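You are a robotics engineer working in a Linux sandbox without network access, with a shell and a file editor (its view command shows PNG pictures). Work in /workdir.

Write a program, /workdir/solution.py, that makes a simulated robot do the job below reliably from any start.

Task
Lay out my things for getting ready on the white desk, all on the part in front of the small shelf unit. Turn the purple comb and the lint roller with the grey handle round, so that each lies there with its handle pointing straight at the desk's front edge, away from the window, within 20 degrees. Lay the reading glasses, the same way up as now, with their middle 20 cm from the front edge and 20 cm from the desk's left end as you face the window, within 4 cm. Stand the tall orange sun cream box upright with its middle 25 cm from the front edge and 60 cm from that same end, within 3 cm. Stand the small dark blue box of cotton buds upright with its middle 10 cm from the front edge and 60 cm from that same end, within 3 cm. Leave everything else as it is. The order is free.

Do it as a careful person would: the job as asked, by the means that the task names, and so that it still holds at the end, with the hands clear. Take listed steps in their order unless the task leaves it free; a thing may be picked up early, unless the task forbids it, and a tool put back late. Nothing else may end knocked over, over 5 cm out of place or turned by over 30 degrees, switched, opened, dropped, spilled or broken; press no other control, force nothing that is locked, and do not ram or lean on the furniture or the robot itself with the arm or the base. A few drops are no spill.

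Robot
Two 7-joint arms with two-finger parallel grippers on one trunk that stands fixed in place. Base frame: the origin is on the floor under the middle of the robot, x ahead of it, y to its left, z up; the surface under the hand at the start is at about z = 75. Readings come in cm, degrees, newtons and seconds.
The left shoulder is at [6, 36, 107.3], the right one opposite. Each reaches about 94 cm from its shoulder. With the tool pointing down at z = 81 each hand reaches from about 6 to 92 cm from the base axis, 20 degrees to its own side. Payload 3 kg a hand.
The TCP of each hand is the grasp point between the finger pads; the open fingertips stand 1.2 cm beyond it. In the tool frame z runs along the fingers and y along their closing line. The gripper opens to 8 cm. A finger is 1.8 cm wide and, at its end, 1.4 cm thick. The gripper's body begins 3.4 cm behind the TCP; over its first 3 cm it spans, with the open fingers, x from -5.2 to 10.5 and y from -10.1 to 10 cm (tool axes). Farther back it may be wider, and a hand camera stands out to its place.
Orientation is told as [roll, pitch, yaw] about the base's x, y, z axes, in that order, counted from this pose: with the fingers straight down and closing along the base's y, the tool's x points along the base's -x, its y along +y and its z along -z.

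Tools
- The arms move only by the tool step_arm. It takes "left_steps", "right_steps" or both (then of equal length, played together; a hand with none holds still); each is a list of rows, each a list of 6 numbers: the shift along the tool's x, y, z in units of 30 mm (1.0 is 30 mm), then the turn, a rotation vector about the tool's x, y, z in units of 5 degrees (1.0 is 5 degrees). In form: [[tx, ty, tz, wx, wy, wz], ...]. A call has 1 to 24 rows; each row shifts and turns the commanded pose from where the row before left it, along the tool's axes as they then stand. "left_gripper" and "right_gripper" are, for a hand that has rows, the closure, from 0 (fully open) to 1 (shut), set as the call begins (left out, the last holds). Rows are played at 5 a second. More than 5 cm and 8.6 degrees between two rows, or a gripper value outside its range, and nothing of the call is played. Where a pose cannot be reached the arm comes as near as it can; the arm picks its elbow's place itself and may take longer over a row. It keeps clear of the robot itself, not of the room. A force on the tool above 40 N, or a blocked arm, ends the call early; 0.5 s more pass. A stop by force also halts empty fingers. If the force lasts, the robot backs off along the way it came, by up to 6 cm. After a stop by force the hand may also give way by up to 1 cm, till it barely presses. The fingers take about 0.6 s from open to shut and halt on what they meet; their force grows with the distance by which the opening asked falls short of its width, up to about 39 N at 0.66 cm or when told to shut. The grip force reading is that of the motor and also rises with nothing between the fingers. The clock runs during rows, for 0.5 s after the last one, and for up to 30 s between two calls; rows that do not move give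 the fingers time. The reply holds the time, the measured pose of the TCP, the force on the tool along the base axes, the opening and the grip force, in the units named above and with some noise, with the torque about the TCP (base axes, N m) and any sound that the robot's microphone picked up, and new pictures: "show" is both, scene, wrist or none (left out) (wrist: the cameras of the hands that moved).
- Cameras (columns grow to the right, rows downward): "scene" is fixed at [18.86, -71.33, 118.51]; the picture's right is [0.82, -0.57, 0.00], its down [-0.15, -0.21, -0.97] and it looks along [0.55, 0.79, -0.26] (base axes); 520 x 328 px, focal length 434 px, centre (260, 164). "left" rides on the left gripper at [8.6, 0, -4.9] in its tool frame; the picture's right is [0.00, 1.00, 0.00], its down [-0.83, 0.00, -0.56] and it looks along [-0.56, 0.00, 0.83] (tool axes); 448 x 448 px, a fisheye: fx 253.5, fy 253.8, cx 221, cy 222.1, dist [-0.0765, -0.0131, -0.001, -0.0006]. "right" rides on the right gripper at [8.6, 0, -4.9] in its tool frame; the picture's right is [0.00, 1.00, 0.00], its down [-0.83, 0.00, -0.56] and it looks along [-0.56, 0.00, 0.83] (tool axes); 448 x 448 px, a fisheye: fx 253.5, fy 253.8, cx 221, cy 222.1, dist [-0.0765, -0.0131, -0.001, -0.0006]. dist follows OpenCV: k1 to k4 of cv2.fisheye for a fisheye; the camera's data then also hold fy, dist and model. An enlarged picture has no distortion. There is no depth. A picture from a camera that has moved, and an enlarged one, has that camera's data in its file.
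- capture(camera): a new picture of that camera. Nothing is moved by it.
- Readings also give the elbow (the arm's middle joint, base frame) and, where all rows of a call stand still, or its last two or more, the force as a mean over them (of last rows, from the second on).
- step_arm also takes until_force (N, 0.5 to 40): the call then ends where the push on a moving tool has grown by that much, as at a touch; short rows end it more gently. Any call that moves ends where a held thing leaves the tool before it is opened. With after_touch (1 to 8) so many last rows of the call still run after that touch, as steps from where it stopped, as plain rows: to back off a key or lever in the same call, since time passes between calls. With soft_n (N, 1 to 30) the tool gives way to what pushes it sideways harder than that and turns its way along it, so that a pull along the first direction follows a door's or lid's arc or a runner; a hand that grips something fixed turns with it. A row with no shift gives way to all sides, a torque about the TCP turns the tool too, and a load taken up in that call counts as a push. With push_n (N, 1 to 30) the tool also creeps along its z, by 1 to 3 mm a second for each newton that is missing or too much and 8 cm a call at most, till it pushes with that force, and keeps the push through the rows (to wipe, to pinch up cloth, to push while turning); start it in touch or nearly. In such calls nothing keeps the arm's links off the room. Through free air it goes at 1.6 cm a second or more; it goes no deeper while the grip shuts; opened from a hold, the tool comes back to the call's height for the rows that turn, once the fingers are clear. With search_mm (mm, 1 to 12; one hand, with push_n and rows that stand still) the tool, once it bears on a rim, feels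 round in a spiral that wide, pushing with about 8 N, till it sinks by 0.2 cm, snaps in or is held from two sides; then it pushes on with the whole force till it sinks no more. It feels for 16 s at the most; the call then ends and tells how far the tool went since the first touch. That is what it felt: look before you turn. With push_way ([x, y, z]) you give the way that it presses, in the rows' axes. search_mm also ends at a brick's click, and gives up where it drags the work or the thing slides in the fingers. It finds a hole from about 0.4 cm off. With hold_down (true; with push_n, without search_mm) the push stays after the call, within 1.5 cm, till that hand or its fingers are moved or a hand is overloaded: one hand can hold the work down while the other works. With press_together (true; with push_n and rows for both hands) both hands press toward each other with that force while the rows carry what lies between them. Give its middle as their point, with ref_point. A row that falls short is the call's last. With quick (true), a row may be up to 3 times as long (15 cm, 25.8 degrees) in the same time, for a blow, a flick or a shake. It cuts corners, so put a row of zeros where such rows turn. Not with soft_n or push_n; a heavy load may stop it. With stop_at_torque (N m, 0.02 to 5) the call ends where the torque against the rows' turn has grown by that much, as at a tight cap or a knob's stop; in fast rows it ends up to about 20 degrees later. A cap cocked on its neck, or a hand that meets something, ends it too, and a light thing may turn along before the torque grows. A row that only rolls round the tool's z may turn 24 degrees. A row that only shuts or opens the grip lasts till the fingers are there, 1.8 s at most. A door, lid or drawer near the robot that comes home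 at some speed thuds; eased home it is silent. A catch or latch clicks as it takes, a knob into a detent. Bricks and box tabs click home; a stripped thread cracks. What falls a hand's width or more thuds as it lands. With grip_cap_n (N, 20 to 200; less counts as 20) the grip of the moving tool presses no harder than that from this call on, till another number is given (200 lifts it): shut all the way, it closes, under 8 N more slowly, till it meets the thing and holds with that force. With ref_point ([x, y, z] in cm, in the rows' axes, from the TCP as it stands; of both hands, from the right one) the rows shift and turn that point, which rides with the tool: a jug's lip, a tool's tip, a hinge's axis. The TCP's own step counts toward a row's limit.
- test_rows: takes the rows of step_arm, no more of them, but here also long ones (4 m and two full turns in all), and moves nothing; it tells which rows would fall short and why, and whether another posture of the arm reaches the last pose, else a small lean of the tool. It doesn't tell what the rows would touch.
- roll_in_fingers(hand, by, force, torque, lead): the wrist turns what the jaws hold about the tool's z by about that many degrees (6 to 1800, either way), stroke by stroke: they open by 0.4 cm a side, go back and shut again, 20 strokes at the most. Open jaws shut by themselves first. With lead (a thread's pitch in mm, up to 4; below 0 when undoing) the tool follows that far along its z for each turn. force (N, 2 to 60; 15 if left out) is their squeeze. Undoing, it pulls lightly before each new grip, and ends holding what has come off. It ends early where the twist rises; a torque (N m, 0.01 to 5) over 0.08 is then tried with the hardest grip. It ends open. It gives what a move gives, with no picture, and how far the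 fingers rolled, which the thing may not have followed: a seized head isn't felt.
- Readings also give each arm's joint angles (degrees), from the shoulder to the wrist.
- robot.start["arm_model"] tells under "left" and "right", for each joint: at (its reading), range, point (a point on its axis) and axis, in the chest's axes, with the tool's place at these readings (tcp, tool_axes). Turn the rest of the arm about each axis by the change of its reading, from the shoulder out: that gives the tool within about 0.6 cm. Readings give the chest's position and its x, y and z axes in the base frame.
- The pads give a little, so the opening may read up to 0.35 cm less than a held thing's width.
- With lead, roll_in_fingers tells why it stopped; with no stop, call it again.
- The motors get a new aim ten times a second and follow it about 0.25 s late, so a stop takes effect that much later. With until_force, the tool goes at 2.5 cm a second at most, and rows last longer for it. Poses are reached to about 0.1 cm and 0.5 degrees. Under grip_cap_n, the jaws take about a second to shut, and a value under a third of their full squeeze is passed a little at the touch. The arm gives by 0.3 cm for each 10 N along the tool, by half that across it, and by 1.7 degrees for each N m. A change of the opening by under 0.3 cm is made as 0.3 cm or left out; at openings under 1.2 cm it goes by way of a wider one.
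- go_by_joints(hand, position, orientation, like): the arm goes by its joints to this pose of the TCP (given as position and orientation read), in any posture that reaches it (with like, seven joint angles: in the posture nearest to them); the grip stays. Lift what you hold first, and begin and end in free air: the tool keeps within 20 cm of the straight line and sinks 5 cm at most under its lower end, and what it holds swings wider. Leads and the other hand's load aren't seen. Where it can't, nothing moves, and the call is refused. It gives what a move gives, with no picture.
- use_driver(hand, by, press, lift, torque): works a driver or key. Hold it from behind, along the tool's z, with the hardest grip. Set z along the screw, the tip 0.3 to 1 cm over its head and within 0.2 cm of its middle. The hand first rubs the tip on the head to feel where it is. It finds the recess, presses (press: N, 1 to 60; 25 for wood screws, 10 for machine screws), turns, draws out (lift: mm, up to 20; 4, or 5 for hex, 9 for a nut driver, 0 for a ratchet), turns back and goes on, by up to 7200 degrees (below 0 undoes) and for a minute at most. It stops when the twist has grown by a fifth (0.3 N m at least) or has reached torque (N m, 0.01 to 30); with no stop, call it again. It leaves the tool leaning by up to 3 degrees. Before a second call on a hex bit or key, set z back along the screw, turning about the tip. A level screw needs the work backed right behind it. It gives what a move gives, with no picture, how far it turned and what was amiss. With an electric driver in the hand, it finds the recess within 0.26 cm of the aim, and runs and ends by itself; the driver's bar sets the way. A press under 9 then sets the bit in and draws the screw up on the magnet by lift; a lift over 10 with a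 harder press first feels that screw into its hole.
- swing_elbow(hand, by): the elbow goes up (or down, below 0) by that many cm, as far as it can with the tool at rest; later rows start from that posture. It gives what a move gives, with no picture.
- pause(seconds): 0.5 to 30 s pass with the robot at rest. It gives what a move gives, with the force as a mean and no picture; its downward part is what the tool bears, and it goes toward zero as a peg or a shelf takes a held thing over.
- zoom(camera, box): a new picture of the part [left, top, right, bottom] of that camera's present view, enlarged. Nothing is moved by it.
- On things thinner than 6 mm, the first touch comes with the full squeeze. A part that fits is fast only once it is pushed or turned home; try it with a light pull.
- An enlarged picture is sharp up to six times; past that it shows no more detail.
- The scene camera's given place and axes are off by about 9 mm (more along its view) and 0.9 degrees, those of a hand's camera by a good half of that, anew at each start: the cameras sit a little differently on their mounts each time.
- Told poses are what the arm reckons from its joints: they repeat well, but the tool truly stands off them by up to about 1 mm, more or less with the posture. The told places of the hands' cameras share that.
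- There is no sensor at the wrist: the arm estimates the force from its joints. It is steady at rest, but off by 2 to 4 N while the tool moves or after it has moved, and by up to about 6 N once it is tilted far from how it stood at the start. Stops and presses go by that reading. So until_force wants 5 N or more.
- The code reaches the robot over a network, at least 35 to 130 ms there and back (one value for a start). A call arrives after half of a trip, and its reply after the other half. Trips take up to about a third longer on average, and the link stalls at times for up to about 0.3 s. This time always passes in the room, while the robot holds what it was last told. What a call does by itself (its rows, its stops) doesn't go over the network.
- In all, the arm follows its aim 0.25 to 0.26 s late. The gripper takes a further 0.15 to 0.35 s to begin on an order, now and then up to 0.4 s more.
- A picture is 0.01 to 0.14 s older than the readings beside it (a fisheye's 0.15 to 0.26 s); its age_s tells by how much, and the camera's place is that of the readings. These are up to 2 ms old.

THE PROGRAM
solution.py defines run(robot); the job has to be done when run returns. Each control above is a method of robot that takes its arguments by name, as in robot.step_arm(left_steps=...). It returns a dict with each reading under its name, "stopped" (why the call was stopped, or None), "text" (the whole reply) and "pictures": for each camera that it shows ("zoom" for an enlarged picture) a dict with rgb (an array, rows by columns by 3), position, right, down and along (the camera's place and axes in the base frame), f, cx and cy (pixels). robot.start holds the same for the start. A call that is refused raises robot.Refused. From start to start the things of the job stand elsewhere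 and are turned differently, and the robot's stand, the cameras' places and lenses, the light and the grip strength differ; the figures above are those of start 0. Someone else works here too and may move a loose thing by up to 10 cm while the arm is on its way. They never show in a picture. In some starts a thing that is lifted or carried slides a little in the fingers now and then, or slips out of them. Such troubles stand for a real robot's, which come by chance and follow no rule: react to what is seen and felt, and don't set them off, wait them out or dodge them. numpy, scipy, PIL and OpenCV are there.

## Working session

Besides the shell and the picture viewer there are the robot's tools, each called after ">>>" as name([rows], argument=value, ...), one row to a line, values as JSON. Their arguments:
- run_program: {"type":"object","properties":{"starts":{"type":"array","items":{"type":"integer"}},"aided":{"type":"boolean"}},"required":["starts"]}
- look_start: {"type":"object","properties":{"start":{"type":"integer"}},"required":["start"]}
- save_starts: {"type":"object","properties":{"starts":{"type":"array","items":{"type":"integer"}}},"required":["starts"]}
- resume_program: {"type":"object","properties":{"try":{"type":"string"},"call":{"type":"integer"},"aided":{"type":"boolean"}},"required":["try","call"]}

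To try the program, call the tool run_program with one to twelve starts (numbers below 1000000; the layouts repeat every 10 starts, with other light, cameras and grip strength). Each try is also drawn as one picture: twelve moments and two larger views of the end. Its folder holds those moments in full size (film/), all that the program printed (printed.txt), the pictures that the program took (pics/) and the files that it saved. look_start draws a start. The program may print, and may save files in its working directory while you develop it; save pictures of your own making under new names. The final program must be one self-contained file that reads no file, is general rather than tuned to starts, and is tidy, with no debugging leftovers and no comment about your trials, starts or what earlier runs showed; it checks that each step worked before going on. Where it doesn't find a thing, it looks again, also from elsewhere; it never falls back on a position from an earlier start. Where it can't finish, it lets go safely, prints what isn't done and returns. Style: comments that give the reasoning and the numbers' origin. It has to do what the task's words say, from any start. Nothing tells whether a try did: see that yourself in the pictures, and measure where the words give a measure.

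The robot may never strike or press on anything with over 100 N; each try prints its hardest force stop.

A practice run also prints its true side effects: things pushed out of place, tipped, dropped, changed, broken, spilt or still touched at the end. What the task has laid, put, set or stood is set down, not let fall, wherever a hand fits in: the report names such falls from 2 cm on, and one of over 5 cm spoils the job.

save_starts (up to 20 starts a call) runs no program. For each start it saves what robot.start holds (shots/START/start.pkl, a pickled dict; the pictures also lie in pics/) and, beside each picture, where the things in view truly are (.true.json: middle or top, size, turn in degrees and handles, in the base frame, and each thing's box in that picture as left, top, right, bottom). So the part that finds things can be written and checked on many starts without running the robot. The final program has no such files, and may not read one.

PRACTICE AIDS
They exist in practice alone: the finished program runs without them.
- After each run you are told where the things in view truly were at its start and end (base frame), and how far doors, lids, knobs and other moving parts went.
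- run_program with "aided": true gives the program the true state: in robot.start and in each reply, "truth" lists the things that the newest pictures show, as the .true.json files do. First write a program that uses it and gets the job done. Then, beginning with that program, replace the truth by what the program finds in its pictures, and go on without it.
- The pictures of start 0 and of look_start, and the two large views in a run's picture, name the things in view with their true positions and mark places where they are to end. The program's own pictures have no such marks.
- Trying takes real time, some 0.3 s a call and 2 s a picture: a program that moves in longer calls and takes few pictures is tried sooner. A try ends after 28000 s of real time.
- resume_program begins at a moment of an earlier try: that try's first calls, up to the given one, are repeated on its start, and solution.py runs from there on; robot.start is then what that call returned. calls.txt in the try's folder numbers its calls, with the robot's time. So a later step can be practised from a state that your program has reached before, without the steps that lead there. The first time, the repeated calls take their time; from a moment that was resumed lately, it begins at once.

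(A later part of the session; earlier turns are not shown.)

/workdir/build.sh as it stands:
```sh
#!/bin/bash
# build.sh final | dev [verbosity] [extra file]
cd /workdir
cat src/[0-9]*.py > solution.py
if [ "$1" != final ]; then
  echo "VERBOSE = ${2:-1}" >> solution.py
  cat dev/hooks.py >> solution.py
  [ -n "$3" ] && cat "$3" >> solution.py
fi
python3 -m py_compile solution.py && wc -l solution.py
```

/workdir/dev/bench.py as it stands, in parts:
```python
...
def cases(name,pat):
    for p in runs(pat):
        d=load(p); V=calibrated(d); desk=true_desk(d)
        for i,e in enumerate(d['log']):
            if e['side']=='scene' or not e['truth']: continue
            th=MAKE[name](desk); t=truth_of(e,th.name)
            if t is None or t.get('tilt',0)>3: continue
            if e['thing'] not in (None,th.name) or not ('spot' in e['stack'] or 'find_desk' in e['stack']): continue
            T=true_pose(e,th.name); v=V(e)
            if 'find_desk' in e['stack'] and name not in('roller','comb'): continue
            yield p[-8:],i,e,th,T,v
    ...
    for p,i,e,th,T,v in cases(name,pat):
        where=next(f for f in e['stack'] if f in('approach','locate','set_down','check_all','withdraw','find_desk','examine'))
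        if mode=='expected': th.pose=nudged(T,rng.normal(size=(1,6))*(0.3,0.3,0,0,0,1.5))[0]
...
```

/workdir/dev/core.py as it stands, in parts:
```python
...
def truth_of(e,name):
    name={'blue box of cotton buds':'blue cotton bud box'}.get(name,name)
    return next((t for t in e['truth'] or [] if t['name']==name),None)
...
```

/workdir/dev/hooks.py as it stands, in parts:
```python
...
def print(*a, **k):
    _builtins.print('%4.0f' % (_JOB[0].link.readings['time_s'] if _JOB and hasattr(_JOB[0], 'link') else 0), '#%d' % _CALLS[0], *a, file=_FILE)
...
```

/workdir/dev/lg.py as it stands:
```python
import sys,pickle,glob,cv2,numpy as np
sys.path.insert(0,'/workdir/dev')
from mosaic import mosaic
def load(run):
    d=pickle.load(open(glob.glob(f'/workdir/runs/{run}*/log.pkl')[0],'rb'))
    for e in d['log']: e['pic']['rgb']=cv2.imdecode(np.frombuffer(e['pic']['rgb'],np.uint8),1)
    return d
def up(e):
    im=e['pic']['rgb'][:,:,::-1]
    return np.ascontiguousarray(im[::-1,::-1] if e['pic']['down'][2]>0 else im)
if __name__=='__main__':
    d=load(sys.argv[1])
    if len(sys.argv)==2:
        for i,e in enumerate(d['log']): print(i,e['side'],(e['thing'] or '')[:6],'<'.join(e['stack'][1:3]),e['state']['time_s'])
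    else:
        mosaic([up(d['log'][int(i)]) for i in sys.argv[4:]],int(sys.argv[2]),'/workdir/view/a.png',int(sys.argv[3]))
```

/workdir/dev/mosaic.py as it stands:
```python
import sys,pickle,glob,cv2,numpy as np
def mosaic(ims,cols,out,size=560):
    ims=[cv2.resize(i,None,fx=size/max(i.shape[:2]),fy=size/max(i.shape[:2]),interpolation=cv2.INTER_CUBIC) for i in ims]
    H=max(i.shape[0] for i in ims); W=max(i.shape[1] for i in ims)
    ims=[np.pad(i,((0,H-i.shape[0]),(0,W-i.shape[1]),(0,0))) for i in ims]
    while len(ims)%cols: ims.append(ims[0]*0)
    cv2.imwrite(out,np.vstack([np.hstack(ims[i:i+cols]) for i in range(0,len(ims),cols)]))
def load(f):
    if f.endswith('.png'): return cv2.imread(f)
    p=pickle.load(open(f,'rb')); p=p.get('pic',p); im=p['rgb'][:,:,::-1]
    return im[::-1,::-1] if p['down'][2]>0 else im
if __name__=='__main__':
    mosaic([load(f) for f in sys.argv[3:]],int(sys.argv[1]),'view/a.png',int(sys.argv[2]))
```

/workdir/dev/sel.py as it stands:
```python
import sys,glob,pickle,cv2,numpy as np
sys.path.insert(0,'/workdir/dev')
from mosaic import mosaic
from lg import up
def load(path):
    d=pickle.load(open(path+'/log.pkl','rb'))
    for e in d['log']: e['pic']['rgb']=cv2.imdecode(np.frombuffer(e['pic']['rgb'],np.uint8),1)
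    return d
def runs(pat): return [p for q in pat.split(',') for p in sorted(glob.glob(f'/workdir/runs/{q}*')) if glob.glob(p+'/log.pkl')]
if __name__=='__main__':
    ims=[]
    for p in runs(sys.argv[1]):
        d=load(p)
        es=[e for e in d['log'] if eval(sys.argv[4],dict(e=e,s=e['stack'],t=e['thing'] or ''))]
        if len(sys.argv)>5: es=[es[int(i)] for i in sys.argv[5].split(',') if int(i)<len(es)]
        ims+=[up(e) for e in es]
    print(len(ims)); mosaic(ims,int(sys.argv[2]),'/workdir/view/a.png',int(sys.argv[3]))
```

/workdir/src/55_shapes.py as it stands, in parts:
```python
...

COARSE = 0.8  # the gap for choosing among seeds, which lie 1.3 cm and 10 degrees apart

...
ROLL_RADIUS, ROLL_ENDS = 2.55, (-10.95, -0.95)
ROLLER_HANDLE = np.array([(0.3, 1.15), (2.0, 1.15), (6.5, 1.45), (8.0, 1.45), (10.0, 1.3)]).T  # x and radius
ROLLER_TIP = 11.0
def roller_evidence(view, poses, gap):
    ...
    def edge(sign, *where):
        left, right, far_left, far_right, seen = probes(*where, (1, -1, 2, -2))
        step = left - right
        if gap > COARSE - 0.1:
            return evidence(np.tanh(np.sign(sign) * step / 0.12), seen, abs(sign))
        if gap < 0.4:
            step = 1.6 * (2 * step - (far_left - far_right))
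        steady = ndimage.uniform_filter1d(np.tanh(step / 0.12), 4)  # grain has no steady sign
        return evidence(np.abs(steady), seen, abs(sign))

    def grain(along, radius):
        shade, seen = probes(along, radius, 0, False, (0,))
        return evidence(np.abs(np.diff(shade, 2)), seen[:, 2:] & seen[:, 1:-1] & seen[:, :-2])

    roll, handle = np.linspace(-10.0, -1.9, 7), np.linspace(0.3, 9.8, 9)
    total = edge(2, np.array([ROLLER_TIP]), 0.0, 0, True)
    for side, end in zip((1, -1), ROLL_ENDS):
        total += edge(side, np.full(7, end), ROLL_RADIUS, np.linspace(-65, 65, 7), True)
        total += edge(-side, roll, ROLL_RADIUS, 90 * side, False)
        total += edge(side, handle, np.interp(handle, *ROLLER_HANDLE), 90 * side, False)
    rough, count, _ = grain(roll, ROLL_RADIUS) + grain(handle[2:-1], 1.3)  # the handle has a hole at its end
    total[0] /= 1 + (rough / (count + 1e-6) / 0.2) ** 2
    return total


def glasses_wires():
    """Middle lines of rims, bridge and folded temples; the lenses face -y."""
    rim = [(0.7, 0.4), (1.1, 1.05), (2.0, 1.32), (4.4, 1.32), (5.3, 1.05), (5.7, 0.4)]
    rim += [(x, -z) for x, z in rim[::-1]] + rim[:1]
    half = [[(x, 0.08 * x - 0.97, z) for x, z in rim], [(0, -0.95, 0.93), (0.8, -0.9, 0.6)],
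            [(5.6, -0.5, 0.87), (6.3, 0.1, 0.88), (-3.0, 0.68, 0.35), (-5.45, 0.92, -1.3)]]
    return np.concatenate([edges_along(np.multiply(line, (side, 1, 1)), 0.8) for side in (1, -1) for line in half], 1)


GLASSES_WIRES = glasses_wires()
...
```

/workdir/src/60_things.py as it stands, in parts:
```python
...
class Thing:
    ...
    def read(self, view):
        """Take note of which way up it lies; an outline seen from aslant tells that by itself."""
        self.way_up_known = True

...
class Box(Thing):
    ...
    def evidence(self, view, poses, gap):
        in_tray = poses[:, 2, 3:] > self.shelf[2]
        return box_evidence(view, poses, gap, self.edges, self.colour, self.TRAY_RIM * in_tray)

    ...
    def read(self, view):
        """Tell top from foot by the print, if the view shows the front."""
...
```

View /workdir/view/a.png

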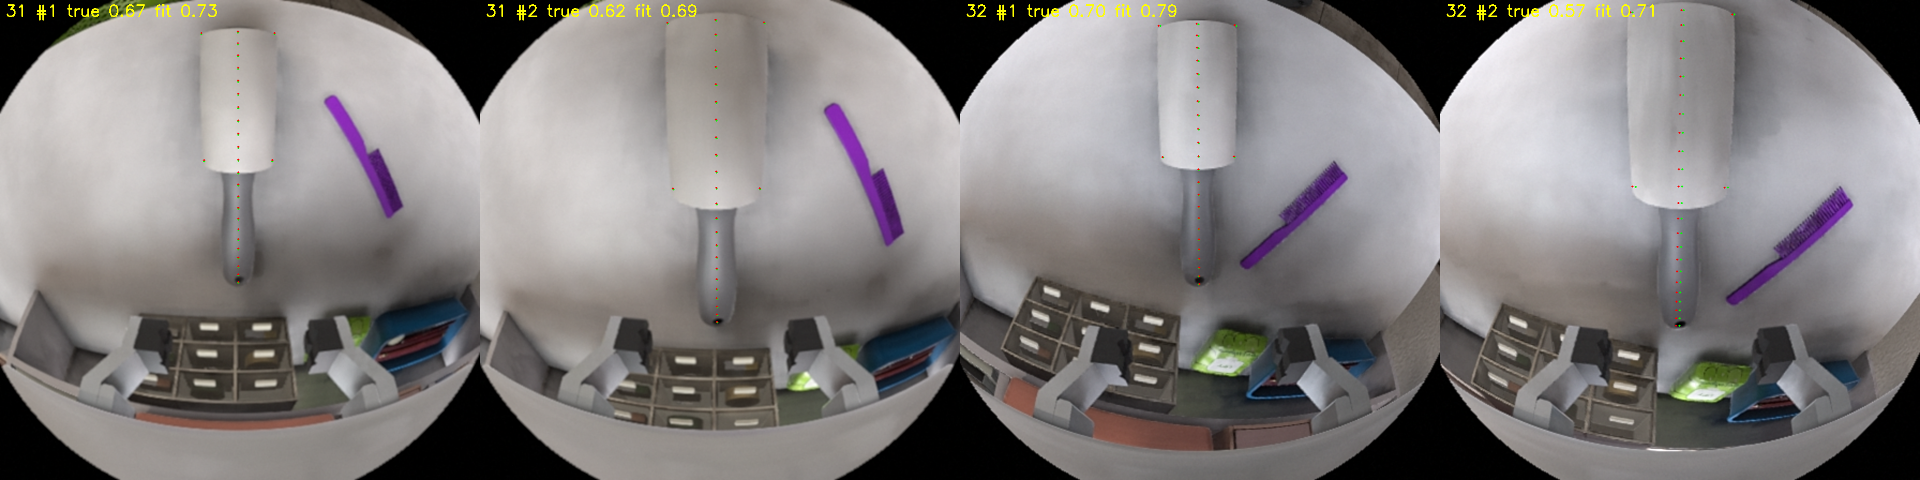

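```bash
cd /workdir && python3 - <<'E'
s=open('src/55_shapes.py').read()
old=s[s.index("    roll, handle = np.linspace(-10.0"):s.index("def glasses_wires")]
new='''    roll, handle = np.linspace(-10.0, -1.9, 7), np.linspace(0.3, 9.8, 9)
    of_roll, of_handle = 0, edge(2, np.array([ROLLER_TIP]), 0.0, 0, True)
    for side, end in zip((1, -1), ROLL_ENDS):
        of_roll += edge(side, np.full(7, end), ROLL_RADIUS, np.linspace(-65, 65, 7), True)
        of_roll += edge(-side, roll, ROLL_RADIUS, 90 * side, False)
        of_handle += edge(side, handle, np.interp(handle, *ROLLER_HANDLE), 90 * side, False)
    rough, count, _ = grain(roll, ROLL_RADIUS) + grain(handle[2:-1], 1.3)  # the handle has a hole at its end
    total = of_roll + of_handle
    total[0] /= 1 + (rough / (count + 1e-6) / 0.2) ** 2
    total[0] *= np.minimum(1, 0.5 + of_handle[1] / of_handle[2])  # the roll alone does not tell which way it points
    return total


'''
s=s.replace(old,new)
s=s.replace('''            return evidence(np.tanh(np.sign(sign) * step / 0.12), seen, abs(sign))
''','''            step = np.tanh(np.sign(sign) * step / 0.12)
            return evidence(np.maximum(step, MIX * -step), seen, abs(sign))
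''')
s=s.replace("COARSE = 0.8","import os; MIX = float(os.environ.get('MIX', 0.4))\nCOARSE = 0.8")
open('src/55_shapes.py','w').write(s)
s=open('dev/bench.py').read()
s=s.replace("""            if e['thing'] not in (None,th.name) or not ('spot' in e['stack'] or 'find_desk' in e['stack']): continue
""","""            old=p.split('/')[-1]<'012'
            if old and (e['state'][e['side']+'_grip_width']<3 or e['state'][e['side']+'_position'][2]<t['centre'][2]+8 or e['thing'] not in (None,th.name)): continue
            if not old and (e['thing'] not in (None,th.name) or not ('spot' in e['stack'] or 'find_desk' in e['stack'])): continue
""").replace("where=next(f for f in e['stack'] if f in('approach','locate','set_down','check_all','withdraw','find_desk','examine'))","where=next((f for f in e['stack'] if f in('approach','locate','set_down','check_all','withdraw','find_desk','examine')),'other')")
open('dev/bench.py','w').write(s)
E
export OMP_NUM_THREADS=1; (for m in -1 0 ; do echo MIX $m; MIX=$m python3 dev/bench.py roller 006,008,012,013 global | grep -v "^roller"; done > /tmp/a.txt 2>&1 &) ; for m in 0.4 0.8; do echo MIX $m; MIX=$m python3 dev/bench.py roller 006,008,012,013 global| grep -v "^roller"; done; sleep 10; cat /tmp/a.txt
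```

```text
MIX 0.4
_start11 1 other BAD 0.52 [18.24  6.96 -0.05] 1 up 1.0 true 0.41 vis 0.50
_start13 1 other BAD 0.60 [-11.84   0.79  -0.05] 177 up 1.0 true 0.43 vis 0.50
_start14 1 other BAD 0.63 [34.45  5.66 -0.05] -130 up 1.0 true 0.44 vis 0.50
_start15 1 other BAD 0.61 [-25.08  32.72  -0.05] 133 up 1.0 true 0.60 vis 0.88
_start16 1 other BAD 0.65 [37.8  14.63 -0.05] -129 up 1.0 true 0.56 vis 0.50
_start31 2 approach BAD 0.35 [18.93 29.56 -0.05] -98 up 1.0 true 0.70 vis 1.00
_start32 2 approach BAD 0.34 [ 12.64 -16.34  -0.05] 81 up 1.0 true 0.72 vis 0.75
1.5 s each
MIX 0.8
_start11 1 other BAD 0.52 [18.24  6.96 -0.05] 1 up 1.0 true 0.41 vis 0.50
_start13 1 other BAD 0.53 [-38.4  -18.34  -0.05] 61 up 1.0 true 0.43 vis 0.50
_start14 1 other BAD 0.63 [34.45  5.66 -0.05] -130 up 1.0 true 0.44 vis 0.50
_start15 1 other BAD 0.61 [-25.08  32.72  -0.05] 133 up 1.0 true 0.60 vis 0.88
_start16 1 other BAD 0.66 [34.32 10.51 -0.05] -131 up 1.0 true 0.56 vis 0.50
_start31 2 approach BAD 0.39 [19.42 16.99 -0.05] 93 up 1.0 true 0.70 vis 1.00
_start32 2 approach BAD 0.43 [26.66 29.81 -0.05] 43 up 1.0 true 0.72 vis 0.75
_start34 2 approach BAD 0.63 [30.46 34.18 -0.05] -135 up 1.0 true 0.77 vis 1.00
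1.6 s each
MIX -1
_start11 1 other BAD 0.48 [ 4.77 41.46 -0.05] 1 up 1.0 true 0.41 vis 0.50
_start11 2 other BAD 0.54 [19.17 29.54 -0.05] -89 up 1.0 true 0.78 vis 1.00
_start13 1 other BAD 0.59 [-7.48 30.68 -0.05] 143 up 1.0 true 0.43 vis 0.50
_start14 1 other BAD 0.52 [33.82  5.83 -0.05] -103 up 1.0 true 0.44 vis 0.50
_start15 1 other BAD 0.57 [-13.98   0.72  -0.05] 91 up 1.0 true 0.60 vis 0.88
_start31 2 approach BAD 0.35 [18.97 29.57 -0.05] -98 up 1.0 true 0.70 vis 1.00
_start32 2 approach BAD 0.34 [ 12.64 -16.34  -0.05] 81 up 1.0 true 0.72 vis 0.75
1.5 s each
MIX 0
_start11 1 other BAD 0.52 [18.24  6.96 -0.05] 1 up 1.0 true 0.41 vis 0.50
_start13 1 other BAD 0.62 [-7.47 33.43 -0.05] 160 up 1.0 true 0.43 vis 0.50
_start14 1 other BAD 0.52 [33.82  5.83 -0.05] -103 up 1.0 true 0.44 vis 0.50
_start15 1 other BAD 0.61 [-25.08  32.72  -0.05] 133 up 1.0 true 0.60 vis 0.88
_start16 1 other BAD 0.53 [11.59  0.65 -0.05] 179 up 1.0 true 0.56 vis 0.50
_start31 2 approach BAD 0.36 [18.98 29.6  -0.05] -98 up 1.0 true 0.70 vis 1.00
_start32 2 approach BAD 0.34 [ 12.64 -16.34  -0.05] 81 up 1.0 true 0.72 vis 0.75
1.6 s each
```

```bash
cd /workdir && python3 - <<'E'
s=open('src/55_shapes.py').read()
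s=s.replace("import os; MIX = float(os.environ.get('MIX', 0.4))\n","")
s=s.replace("np.maximum(step, MIX * -step)","np.maximum(step, -0.4 * step)")
open('src/55_shapes.py','w').write(s)
E
./build.sh dev 1; python3 dev/bench.py roller 012,013 expected
```

```text
1988 solution.py
roller expected approach 20 rating min 0.52 med 0.76 mean [-0.04  0.    0.14] sd [0.15 0.14 0.78]
roller expected check_all 7 rating min 0.83 med 0.86 mean [ 0.11 -0.2   0.11] sd [0.32 0.21 0.68]
roller expected find_desk 7 rating min 0.64 med 0.73 mean [-0.01  0.17 -0.37] sd [0.16 0.35 0.94]
roller expected locate 6 rating min 0.67 med 0.81 mean [-0.19  0.08 -0.68] sd [0.12 0.18 0.76]
roller expected set_down 7 rating min 0.91 med 0.93 mean [ 0.    0.   -0.33] sd [0.12 0.12 0.29]
0.7 s each
```

>>> run_program(starts=[12,14,27,37,38,39], aided=true)

```text
start 12: the program ran to its end; ended at 410 s after 240 calls; force stops 0; side effects: none; picture: runs/014_start12/film.png
truly, at the start (base frame, cm): purple comb middle [70.4, 6.5, 75.2], turned -22.0 degrees; window desk top top [68.5, 0.0, 75.0], turned -90.0 degrees; lint roller middle [67.7, -3.4, 77.6], turned -163.0 degrees; reading glasses middle [85.2, 10.3, 103.9], turned -60.0 degrees; orange sun cream box middle [91.2, -2.7, 97.5], turned -90.0 degrees; blue cotton bud box middle [88.1, -3.6, 94.3], turned -90.0 degrees
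truly, at the end (base frame, cm): purple comb middle [67.9, 7.7, 75.2], turned 180.0 degrees; window desk top top [68.5, 0.0, 75.0], turned -90.0 degrees; lint roller middle [67.7, -9.8, 77.6], turned 0.0 degrees; reading glasses middle [71.6, 18.3, 76.4], turned -135.0 degrees; orange sun cream box middle [76.5, -21.2, 82.1], turned -92.0 degrees; blue cotton bud box middle [61.3, -21.4, 78.9], turned -92.0 degrees
truly, parts that move: upper pink drawer slides from 0 (shut) to 90 (open) mm: 0 at the start, 0 to 0 on the way, 0 at the end; brown hair clip jaw turns from 0 (shut) to 55 (open) degrees: -0 at the start, -0 to -0 on the way, -0 at the end; black hair clip jaw turns from 0 (shut) to 55 (open) degrees: -0 at the start, -0 to -0 on the way, -0 at the end; black hair clip jaw turns from 0 (shut) to 55 (open) degrees: -0 at the start, -0 to -0 on the way, -0 at the end; lower pink drawer slides from 0 (shut) to 90 (open) mm: 0 at the start, 0 to 0 on the way, 0 at the end; top left organiser drawer slides from 0 (shut) to 85 (open) mm: 0 at the start, 0 to 0 on the way, 0 at the end; middle left organiser drawer slides from 0 (shut) to 85 (open) mm: 0 at the start, 0 to 0 on the way, 0 at the end; top centre organiser drawer slides from 0 (shut) to 85 (open) mm: 0 at the start, 0 to 0 on the way, 0 at the end
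OK 0 deg (16,49), 0 deg (16,31), 0.7 cm, 0.6 cm, 0.4 cm {'purple comb': 'the left hand fell short by 0.0 cm (stop', 'reading glasses': 'the left hand fell short by 3.3 cm (stop'} done [1, 1, 1, 1, 1]

start 14: the program ran to its end; ended at 237 s after 160 calls; force stops 0; side effects: none; picture: runs/014_start14/film.png
truly, at the start (base frame, cm): purple comb middle [65.0, 13.0, 75.2], turned 0.0 degrees; window desk top top [68.5, 5.0, 75.0], turned -90.0 degrees; lint roller middle [60.6, 2.4, 77.6], turned -145.0 degrees; reading glasses middle [85.2, 15.3, 103.9], turned -60.0 degrees; orange sun cream box middle [91.3, 2.3, 97.5], turned -90.0 degrees; blue cotton bud box middle [88.2, 1.4, 94.3], turned -90.0 degrees; white compact middle [87.4, 12.7, 102.1], turned -83.0 degrees; purple game counter middle [86.7, 30.3, 94.3], turned -77.0 degrees; upper pink drawer middle [89.0, 14.0, 96.8], slid to 0.0 (shut 0.0, open 9.0); pink game counter middle [88.2, 29.0, 94.9], turned -82.0 degrees; clear plastic cup middle [88.3, 30.9, 95.0], turned -90.0 degrees; spotted pouch middle [95.6, 16.7, 103.8]; pink mini chest middle [90.5, 14.0, 95.9], turned -90.0 degrees; pink game counter middle [89.8, 29.7, 95.2], turned -88.0 degrees; pink game counter middle [88.0, 29.2, 93.2], turned -82.0 degrees; blue ballpoint pen middle [89.8, 36.6, 97.4], turned -90.0 degrees
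truly, at the end (base frame, cm): purple comb middle [68.1, 13.1, 75.2], turned -180.0 degrees; window desk top top [68.5, 5.0, 75.0], turned -90.0 degrees; lint roller middle [68.1, -1.8, 77.6], turned 0.0 degrees; reading glasses middle [71.7, 24.5, 76.4], turned -44.0 degrees; orange sun cream box middle [77.0, -15.7, 82.1], turned -89.0 degrees; blue cotton bud box middle [61.7, -15.9, 78.9], turned -94.0 degrees
truly, parts that move: upper pink drawer slides from 0 (shut) to 90 (open) mm: 0 at the start, 0 to 0 on the way, 0 at the end; brown hair clip jaw turns from 0 (shut) to 55 (open) degrees: -0 at the start, -0 to -0 on the way, -0 at the end; black hair clip jaw turns from 0 (shut) to 55 (open) degrees: -0 at the start, -0 to -0 on the way, -0 at the end; black hair clip jaw turns from 0 (shut) to 55 (open) degrees: -0 at the start, -0 to -0 on the way, -0 at the end; lower pink drawer slides from 0 (shut) to 90 (open) mm: 0 at the start, 0 to 0 on the way, 0 at the end; brown binder clip jaw turns from 0 (shut) to 35 (open) degrees: -0 at the start, -0 to -0 on the way, -0 at the end; black hair clip jaw turns from 0 (shut) to 55 (open) degrees: -0 at the start, -0 to -0 on the way, -0 at the end; top left organiser drawer slides from 0 (shut) to 85 (open) mm: 0 at the start, 0 to 0 on the way, 0 at the end
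OK 0 deg (16,46), 0 deg (16,31), 0.5 cm, 0.1 cm, 0.4 cm {} done [1, 1, 1, 1, 1]

start 27: the program ran to its end; ended at 284 s after 186 calls; force stops 0; side effects: none; picture: runs/014_start27/film.png
truly, at the start (base frame, cm): purple comb middle [60.0, 8.0, 75.2], turned 0.0 degrees; window desk top top [63.5, 0.0, 75.0], turned -90.0 degrees; lint roller middle [63.3, -3.7, 77.6], turned -48.0 degrees; reading glasses middle [80.2, 10.3, 103.9], turned -60.0 degrees; orange sun cream box middle [86.2, -2.7, 97.5], turned -90.0 degrees; blue cotton bud box middle [83.1, -3.6, 94.3], turned -90.0 degrees; green game counter middle [81.2, 27.2, 95.0], turned -128.0 degrees; orange pencil middle [85.2, 34.7, 99.5], turned -90.0 degrees; blue ballpoint pen middle [84.8, 31.6, 97.4], turned -90.0 degrees; purple game counter middle [81.7, 25.3, 94.3], turned -77.0 degrees; white compact middle [82.5, 7.7, 102.1], turned -83.0 degrees; black ballpoint pen middle [84.7, 33.0, 96.8], turned -90.0 degrees; black ballpoint pen middle [86.4, 30.3, 97.9], turned -90.0 degrees; clear plastic cup middle [83.3, 25.8, 95.0], turned -90.0 degrees; pink game counter middle [83.2, 24.0, 94.9], turned -82.0 degrees; yellow game counter middle [83.5, 27.7, 94.6], turned -82.0 degrees
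truly, at the end (base frame, cm): purple comb middle [63.0, 7.4, 75.2], turned -179.0 degrees; window desk top top [63.5, 0.0, 75.0], turned -90.0 degrees; lint roller middle [63.3, -7.5, 77.6], turned 1.0 degrees; reading glasses middle [66.6, 18.7, 76.4], turned -22.0 degrees; orange sun cream box middle [72.3, -21.3, 82.1], turned -89.0 degrees; blue cotton bud box middle [57.4, -21.9, 78.9], turned -89.0 degrees
truly, parts that move: brown hair clip jaw turns from 0 (shut) to 55 (open) degrees: -0 at the start, -0 to -0 on the way, -0 at the end; upper pink drawer slides from 0 (shut) to 90 (open) mm: 0 at the start, 0 to 0 on the way, 0 at the end; black hair clip jaw turns from 0 (shut) to 55 (open) degrees: -0 at the start, -0 to -0 on the way, -0 at the end; black hair clip jaw turns from 0 (shut) to 55 (open) degrees: -0 at the start, -0 to -0 on the way, -0 at the end; lower pink drawer slides from 0 (shut) to 90 (open) mm: 0 at the start, 0 to 0 on the way, 0 at the end; top left organiser drawer slides from 0 (shut) to 85 (open) mm: 0 at the start, 0 to 0 on the way, 0 at the end; middle left organiser drawer slides from 0 (shut) to 85 (open) mm: 0 at the start, 0 to 0 on the way, 0 at the end; bottom left organiser drawer slides from 0 (shut) to 85 (open) mm: 0 at the start, 0 to 0 on the way, 0 at the end
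OK 1 deg (16,46), 1 deg (16,32), 0.4 cm, 1.1 cm, 0.6 cm {'blue box of cotton buds': 'the left arm was stopped: stopped (left '} done [1, 1, 1, 1, 1]

start 37: the program ran to its end; ended at 222 s after 154 calls; force stops 0; side effects: none; picture: runs/014_start37/film.png
truly, at the start (base frame, cm): purple comb middle [60.0, 8.0, 75.2], turned 0.0 degrees; window desk top top [63.5, 0.0, 75.0], turned -90.0 degrees; lint roller middle [63.3, -3.7, 77.6], turned -48.0 degrees; reading glasses middle [80.2, 10.3, 103.9], turned -60.0 degrees; orange sun cream box middle [86.2, -2.7, 97.5], turned -90.0 degrees; blue cotton bud box middle [83.1, -3.6, 94.3], turned -90.0 degrees; white compact middle [82.5, 7.7, 102.1], turned -83.0 degrees; green game counter middle [81.2, 27.2, 95.0], turned -128.0 degrees; purple game counter middle [81.7, 25.3, 94.3], turned -77.0 degrees; upper pink drawer middle [84.1, 9.0, 96.8], slid to 0.0 (shut 0.0, open 9.0); pink game counter middle [83.2, 24.0, 94.9], turned -82.0 degrees; yellow game counter middle [81.7, 26.0, 93.0], turned -88.0 degrees; clear plastic cup middle [83.3, 25.8, 95.0], turned -90.0 degrees; pink mini chest middle [85.6, 9.0, 95.9], turned -90.0 degrees; pink game counter middle [83.0, 24.2, 93.2], turned -82.0 degrees; yellow game counter middle [82.3, 24.8, 91.9], turned -89.0 degrees
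truly, at the end (base frame, cm): purple comb middle [63.1, 7.2, 75.2], turned 180.0 degrees; window desk top top [63.5, 0.0, 75.0], turned -90.0 degrees; lint roller middle [63.2, -7.6, 77.6], turned 0.0 degrees; reading glasses middle [67.2, 18.3, 76.4], turned -23.0 degrees; orange sun cream box middle [71.9, -21.9, 82.1], turned -91.0 degrees; blue cotton bud box middle [56.6, -21.8, 78.9], turned -95.0 degrees
truly, parts that move: upper pink drawer slides from 0 (shut) to 90 (open) mm: 0 at the start, 0 to 0 on the way, 0 at the end; brown hair clip jaw turns from 0 (shut) to 55 (open) degrees: -0 at the start, -0 to -0 on the way, -0 at the end; black hair clip jaw turns from 0 (shut) to 55 (open) degrees: -0 at the start, -0 to -0 on the way, -0 at the end; black hair clip jaw turns from 0 (shut) to 55 (open) degrees: -0 at the start, -0 to -0 on the way, -0 at the end; lower pink drawer slides from 0 (shut) to 90 (open) mm: 0 at the start, 0 to 0 on the way, 0 at the end; top left organiser drawer slides from 0 (shut) to 85 (open) mm: 0 at the start, 0 to 0 on the way, 0 at the end; middle left organiser drawer slides from 0 (shut) to 85 (open) mm: 0 at the start, 0 to 0 on the way, 0 at the end; bottom left organiser drawer slides from 0 (shut) to 85 (open) mm: 0 at the start, 0 to 0 on the way, 0 at the end
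OK 0 deg (16,47), 0 deg (16,32), 0.8 cm, 0.8 cm, 0.9 cm {} done [1, 1, 1, 1, 1]

start 38: the program ran to its end; ended at 220 s after 152 calls; force stops 0; side effects: none; picture: runs/014_start38/film.png
truly, at the start (base frame, cm): purple comb middle [55.5, 10.1, 75.2], turned 154.0 degrees; window desk top top [63.5, 0.0, 75.0], turned -90.0 degrees; lint roller middle [62.0, -6.0, 77.6], turned 180.0 degrees; reading glasses middle [80.2, 10.3, 103.9], turned -60.0 degrees; orange sun cream box middle [86.2, -2.7, 97.5], turned -90.0 degrees; blue cotton bud box middle [83.1, -3.6, 94.3], turned -90.0 degrees; white compact middle [82.5, 7.7, 102.1], turned -83.0 degrees; green game counter middle [81.2, 27.2, 95.0], turned -128.0 degrees; purple game counter middle [81.7, 25.3, 94.3], turned -77.0 degrees; clear plastic cup middle [83.3, 25.8, 95.0], turned -90.0 degrees; orange pencil middle [85.2, 34.7, 99.5], turned -90.0 degrees; blue ballpoint pen middle [84.8, 31.6, 97.4], turned -90.0 degrees; pink game counter middle [83.0, 24.2, 93.2], turned -82.0 degrees; black ballpoint pen middle [86.4, 30.3, 97.9], turned -90.0 degrees; black ballpoint pen middle [84.7, 33.0, 96.8], turned -90.0 degrees; upper pink drawer middle [84.1, 9.0, 96.8], slid to 0.0 (shut 0.0, open 9.0)
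truly, at the end (base frame, cm): purple comb middle [62.6, 7.8, 75.2], turned -179.0 degrees; window desk top top [63.5, 0.0, 75.0], turned -90.0 degrees; lint roller middle [62.9, -7.2, 77.6], turned 0.0 degrees; reading glasses middle [66.6, 19.0, 76.4], turned -23.0 degrees; orange sun cream box middle [71.7, -20.9, 82.1], turned -89.0 degrees; blue cotton bud box middle [56.6, -21.3, 78.9], turned -93.0 degrees
truly, parts that move: upper pink drawer slides from 0 (shut) to 90 (open) mm: 0 at the start, 0 to 0 on the way, 0 at the end; brown hair clip jaw turns from 0 (shut) to 55 (open) degrees: -0 at the start, -0 to -0 on the way, -0 at the end; black hair clip jaw turns from 0 (shut) to 55 (open) degrees: -0 at the start, -0 to -0 on the way, -0 at the end; black hair clip jaw turns from 0 (shut) to 55 (open) degrees: -0 at the start, -0 to -0 on the way, -0 at the end; lower pink drawer slides from 0 (shut) to 90 (open) mm: 0 at the start, 0 to 0 on the way, 0 at the end; black hair clip jaw turns from 0 (shut) to 55 (open) degrees: -0 at the start, -0 to -0 on the way, -0 at the end; middle left organiser drawer slides from 0 (shut) to 85 (open) mm: 0 at the start, 0 to 0 on the way, 0 at the end; bottom left organiser drawer slides from 0 (shut) to 85 (open) mm: 0 at the start, 0 to 0 on the way, 0 at the end
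OK 0 deg (16,46), 1 deg (16,31), 0.2 cm, 0.4 cm, 0.1 cm {} done [1, 1, 1, 1, 1]

start 39: the program ran to its end; ended at 258 s after 173 calls; force stops 0; side effects: none; picture: runs/014_start39/film.png
truly, at the start (base frame, cm): purple comb middle [62.2, 2.0, 75.2], turned 58.0 degrees; window desk top top [63.5, -5.0, 75.0], turned -90.0 degrees; lint roller middle [63.7, -12.4, 77.6], turned -176.0 degrees; reading glasses middle [80.2, 5.3, 103.9], turned -60.0 degrees; orange sun cream box middle [86.3, -7.7, 97.5], turned -90.0 degrees; blue cotton bud box middle [83.2, -8.6, 94.3], turned -90.0 degrees; white compact middle [82.4, 2.7, 102.1], turned -83.0 degrees
truly, at the end (base frame, cm): purple comb middle [63.1, 3.0, 75.2], turned -180.0 degrees; window desk top top [63.5, -5.0, 75.0], turned -90.0 degrees; lint roller middle [63.9, -12.4, 77.6], turned 2.0 degrees; reading glasses middle [66.9, 14.0, 76.4], turned -23.0 degrees; orange sun cream box middle [71.9, -26.1, 82.1], turned -90.0 degrees; blue cotton bud box middle [56.7, -26.1, 78.9], turned -94.0 degrees
truly, parts that move: upper pink drawer slides from 0 (shut) to 90 (open) mm: 0 at the start, 0 to 0 on the way, 0 at the end; black hair clip jaw turns from 0 (shut) to 55 (open) degrees: -0 at the start, -0 to -0 on the way, -0 at the end; black hair clip jaw turns from 0 (shut) to 55 (open) degrees: -0 at the start, -0 to -0 on the way, -0 at the end; brown hair clip jaw turns from 0 (shut) to 55 (open) degrees: -0 at the start, -0 to -0 on the way, -0 at the end; top centre organiser drawer slides from 0 (shut) to 85 (open) mm: 0 at the start, 0 to 0 on the way, 0 at the end; black hair clip jaw turns from 0 (shut) to 55 (open) degrees: -0 at the start,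 -0 to -0 on the way, -0 at the end; top left organiser drawer slides from 0 (shut) to 85 (open) mm: 0 at the start, 0 to 0 on the way, 0 at the end; bottom centre organiser drawer slides from 0 (shut) to 85 (open) mm: 0 at the start, 0 to 0 on the way, 0 at the end
OK 2 deg (17,46), 0 deg (16,31), 0.1 cm, 0.1 cm, 0.1 cm {'purple comb': 'the fingers have missed it'} done [1, 1, 1, 1, 1]
```

```bash
cd /workdir && for i in 12 27; do echo == $i; cut -c1-170 runs/014_start$i/dev.txt; done; for i in 14 37 38 39; do echo == $i; cut -c1-150 runs/014_start$i/dev.txt | grep -v "plan \|held"; done
```

```text
== 12
   7 #4   plan lint roller right cost 2.7 goal [16.  48.5 77.6] up 1.0  0.2s
  28 #15    [held] lint roller [ 1.49 -0.07  0.44] tilt 1 opening 2.38
  44 #26   plan purple comb left cost 0.9 goal [16.  31.  75.2] up 1.0  0.1s
  71 #41    [stop] step_arm stopped in row 5 (left hand): the held thing left the tool
  71 #41    [held] purple comb [ 2.25 -0.52  4.13] tilt 0 opening 0.35
  71 #41 purple comb: the left hand fell short by 0.0 cm (stopped in row 5 (left hand): the held thing left the tool; the commanded pose is now the measured one)
  90 #52   plan purple comb left cost 1.4 goal [16.  31.  75.2] up 1.0  0.2s
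 118 #68    [held] purple comb [ 2.38 -0.44  1.11] tilt 1 opening 1.22
 149 #87   plan reading glas left cost 8.6 goal [20.  20.  76.4] up 1.0  0.4s
 156 #92   find reading glas 0.47 [ 33.4  28.4 103.9] up 1.0 err [-0.2  0.2 -0. ] -2
 167 #96    [held] reading glasses [0.06 0.04 0.5 ] tilt 1 opening 2.03
 169 #97    [stop] step_arm stopped in row 5 (left hand): the held thing left the tool
 169 #97    [truth] reading glasses [27.8 25.9 75.8] yaw -7.0 tilt 101 moved 31.7
 169 #97 reading glasses: the left hand fell short by 3.3 cm (stopped in row 5 (left hand): the held thing left the tool; the commanded pose is now the measured one)
 186 #106   find reading glas None 
 199 #112   find reading glas None 
 206 #115   find reading glas 0.42 [27.6 26.  76.2] up 0.0 err [-0.2 -0.1  0.4] -0
 219 #122   find reading glas 0.46 [27.1 26.8 76.1] up 0.0 err [-0.7 -0.9  0.3] -1
 219 #122   plan reading glas left cost 1.6 goal [ 6. 22. 82.] up 0.7 handover 1.2s
 234 #129   find reading glas 0.46 [27.6 25.8 76.1] up 0.0 err [-0.2  0.1  0.3] 0
 244 #132    [truth] reading glasses [27.8 25.9 75.8] yaw -9.0 tilt 101 moved 0.0
 246 #133    [held] reading glasses [-3.39 -0.14  2.06] tilt 102 opening 2.81
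 249 #135    [held] reading glasses [-3.42 -0.19  2.07] tilt 99 opening 2.81
 251 #136    [held] reading glasses [-3.39 -0.21  2.03] tilt 83 opening 2.81
 253 #137    [held] reading glasses [-3.48 -0.16  2.01] tilt 65 opening 2.81
 255 #138    [held] reading glasses [-3.44 -0.16  2.08] tilt 54 opening 2.81
 268 #144    [held] reading glasses [-3.43 -0.15  1.95] tilt 52 opening 5.51
 271 #145    [held] reading glasses [-1.08 -0.31  0.92] tilt 52 opening 2.03
 280 #149    [held] reading glasses [-1.09 -0.27  0.93] tilt 27 opening 2.03
 281 #150    [held] reading glasses [-1.11 -0.19  0.89] tilt 10 opening 2.03
 287 #153    [held] reading glasses [-1.07 -0.22  0.99] tilt 8 opening 2.0
 288 #154    [held] reading glasses [-1.01 -0.36  1.17] tilt 0 opening 5.02
 301 #164   plan blue box of  left cost 1.9 goal [10.  60.  78.9] up 1.0  0.1s
 326 #178    [held] blue cotton bud box [-2.92  0.04  1.36] tilt 0 opening 7.16
 330 #181    [held] blue cotton bud box [-3.08  0.01  1.27] tilt 3 opening 7.13
 338 #187    [held] blue cotton bud box [-3.14  0.02  1.07] tilt 0 opening 8.0
 349 #197   plan orange sun c right cost 2.5 goal [25.  60.  82.1] up 1.0  0.2s
 375 #211    [held] orange sun cream box [-4.75 -0.05  3.55] tilt 0 opening 4.15
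 410 #240 All five things are laid out.
 410 #240 cpu 35 s OK 0 deg (16,49), 0 deg (16,31), 0.7 cm, 0.6 cm, 0.4 cm
== 27
   5 #3   find purple comb 0.85 [13.3 31.  75.2] up 1.0 err [ 0.2 -0.5  0. ] 0
   5 #3   plan lint roller right cost 1.7 goal [16.  46.  77.6] up 1.0  0.1s
  27 #15    [held] lint roller [ 1.71 -0.01  0.61] tilt 1 opening 2.35
  39 #24   plan purple comb left cost 0.7 goal [16.  31.  75.2] up 1.0  0.1s
  62 #39    [held] purple comb [ 2.28 -0.54  1.1 ] tilt 0 opening 1.2
  89 #57   plan reading glas left cost 6.6 goal [20.  20.  76.4] up 1.0  0.3s
 103 #65    [held] reading glasses [0.24 0.05 0.33] tilt 0 opening 2.02
 118 #76   find reading glas 0.48 [19.8 19.8 76.4] up 1.0 err [-0.   0.1  0. ] -1
 127 #82   plan blue box of  left cost 1.7 goal [10.  60.  78.9] up 1.0  0.1s
 141 #93    [truth] blue cotton bud box [36.  42.3 94.3] yaw -90.0 tilt 0 moved 0.2
 144 #94    [held] blue cotton bud box [-2.8   0.11  1.26] tilt 0 opening 7.2
 149 #97    [stop] go_by_joints stopped (left hand): the held thing left the tool
 149 #97    [held] blue cotton bud box [-5.74  1.47  2.68] tilt 0 opening 2.46
 149 #97 blue box of cotton buds: the left arm was stopped: stopped (left hand): the held thing left the tool; the commanded pose is now the measured one
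 151 #98    [held] blue cotton bud box [-4.68  1.51  2.68] tilt 0 opening 0.0
 152 #99    [held] blue cotton bud box [-4.67  3.19  2.8 ] tilt 0 opening 7.94
 161 #104   find blue box of  0.86 [11.7 63.7 78.9] up 1.0 err [ 0.6 -0.4  0. ] 2
 164 #106   find blue box of  0.92 [11.7 63.7 78.9] up 1.0 err [ 0.6 -0.4  0. ] 2
 178 #112   plan blue box of  left cost 2.2 goal [10.  60.  78.9] up 1.0  0.2s
 206 #126    [held] blue cotton bud box [-1.91  0.05  2.56] tilt 0 opening 2.58
 226 #143   plan orange sun c right cost 1.9 goal [25.  60.  82.1] up 1.0  0.1s
 250 #157    [held] orange sun cream box [-4.26  0.02  3.94] tilt 0 opening 4.12
 273 #176   find lint roller 0.73 [16.5 46.4 77.6] up 1.0 err [ 0.3 -0.4 -0. ] 1
 277 #182   find blue box of  0.93 [10.6 60.7 78.9] up 1.0 err [ 0.6 -0.3 -0. ] 2
 278 #184   find orange sun c 0.97 [25.4 60.2 82.1] up 1.0 err [ 0.5 -0.2  0. ] 2
 284 #186 All five things are laid out.
 284 #186 cpu 25 s OK 1 deg (16,46), 1 deg (16,32), 0.4 cm, 1.1 cm, 0.6 cm
== 14
 237 #160 All five things are laid out.
 237 #160 cpu 15 s OK 0 deg (16,46), 0 deg (16,31), 0.5 cm, 0.1 cm, 0.4 cm
== 37
   5 #3   find purple comb 0.83 [12.7 30.9 75.2] up 1.0 err [-0.2 -0.6 -0. ] -1
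 119 #75   find reading glas 0.42 [20.  19.9 76.5] up 1.0 err [-0.1  0.1  0.1] -1
 215 #145   find lint roller 0.87 [15.9 46.3 77.6] up 1.0 err [-0.3 -0.4 -0. ] -1
 217 #149   find reading glas 0.74 [19.9 20.7 76.5] up 1.0 err [-0.2 -0.7  0.1] -1
 222 #154 All five things are laid out.
 222 #154 cpu 18 s OK 0 deg (16,47), 0 deg (16,32), 0.8 cm, 0.8 cm, 0.9 cm
== 38
  63 #38    [truth] purple comb [ 8.8 29.  75.2] yaw 154.0 tilt 0 moved 0.2
 115 #74   find reading glas 0.46 [20.  19.8 76.4] up 1.0 err [-0.1  0.1  0. ] 1
 139 #91    [truth] blue cotton bud box [36.5 42.9 94.3] yaw -90.0 tilt 0 moved 0.2
 220 #152 All five things are laid out.
 220 #152 cpu 19 s OK 0 deg (16,46), 1 deg (16,31), 0.2 cm, 0.4 cm, 0.1 cm
== 39
  58 #36    [truth] purple comb [13.4 33.5 75.2] yaw 57.0 tilt 0 moved 2.4
  60 #37    [truth] purple comb [ 8.8 37.2 75.2] yaw 53.0 tilt 0 moved 5.9
  71 #44 purple comb: the fingers have missed it
 258 #173 All five things are laid out.
 258 #173 cpu 16 s OK 2 deg (17,46), 0 deg (16,31), 0.1 cm, 0.1 cm, 0.1 cm
```

```bash
cd /workdir && cat > dev/t17.py <<'E'
exec(open('/workdir/dev/core.py').read())
from scipy.spatial import ConvexHull
P=GLASSES_WIRES[0]
ends=np.array([(s*x,y,z) for s in(1,-1) for x,y,z in [(6.3,.1,.88),(-3,.68,.35),(-5.45,.92,-1.3)]])
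Q=np.vstack([P,ends]); com=P.mean(0); print(com)
for c in (com,com+[0,-.2,0]):
    h=ConvexHull(Q); out=set()
    for eq,sx in zip(h.equations,h.simplices):
        n=eq[:3]; d=-(n@c+eq[3]); p=c+d*n; A=Q[sx]
        w=np.linalg.lstsq(np.vstack([A.T,np.ones(3)]),np.append(p,1),rcond=None)[0]
        if (w>-0.02).all(): out.add((round(np.degrees(np.arctan2(n[1],-n[2]))),round(np.degrees(np.arcsin(n[0]))),round(-eq[3]+.16,2)))
    print(sorted(out))
for p in runs('006_start14,007,008,014_start12'):
    d=load(p)
    print(p,{(t['tilt'],t['centre'][2]) for e in d['log'] for t in [truth_of(e,'reading glasses')] if t and t['centre'][2]<77})
E
python3 dev/t17.py; python3 dev/sel.py 014_start12 4 480 "'glass' in t" 2,3,4,5,6,7,8,9
```

```text
[-0.   -0.14  0.21]
[(-89, 0, np.float64(1.07)), (1, 0, np.float64(1.47)), (98, 0, np.float64(0.88)), (138, 0, np.float64(0.88))]
[(-89, 0, np.float64(1.07)), (1, 0, np.float64(1.47)), (98, 0, np.float64(0.88)), (138, 0, np.float64(0.88)), (150, 0, np.float64(0.97))]
/workdir/runs/006_start14 {(94, 76.0)}
/workdir/runs/008_start12 set()
/workdir/runs/008_start14 set()
/workdir/runs/008_start20 set()
/workdir/runs/008_start27 set()
/workdir/runs/008_start28 set()
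/workdir/runs/008_start29 set()
/workdir/runs/014_start12 {(101, 75.8), (0, 76.4)}
8
```

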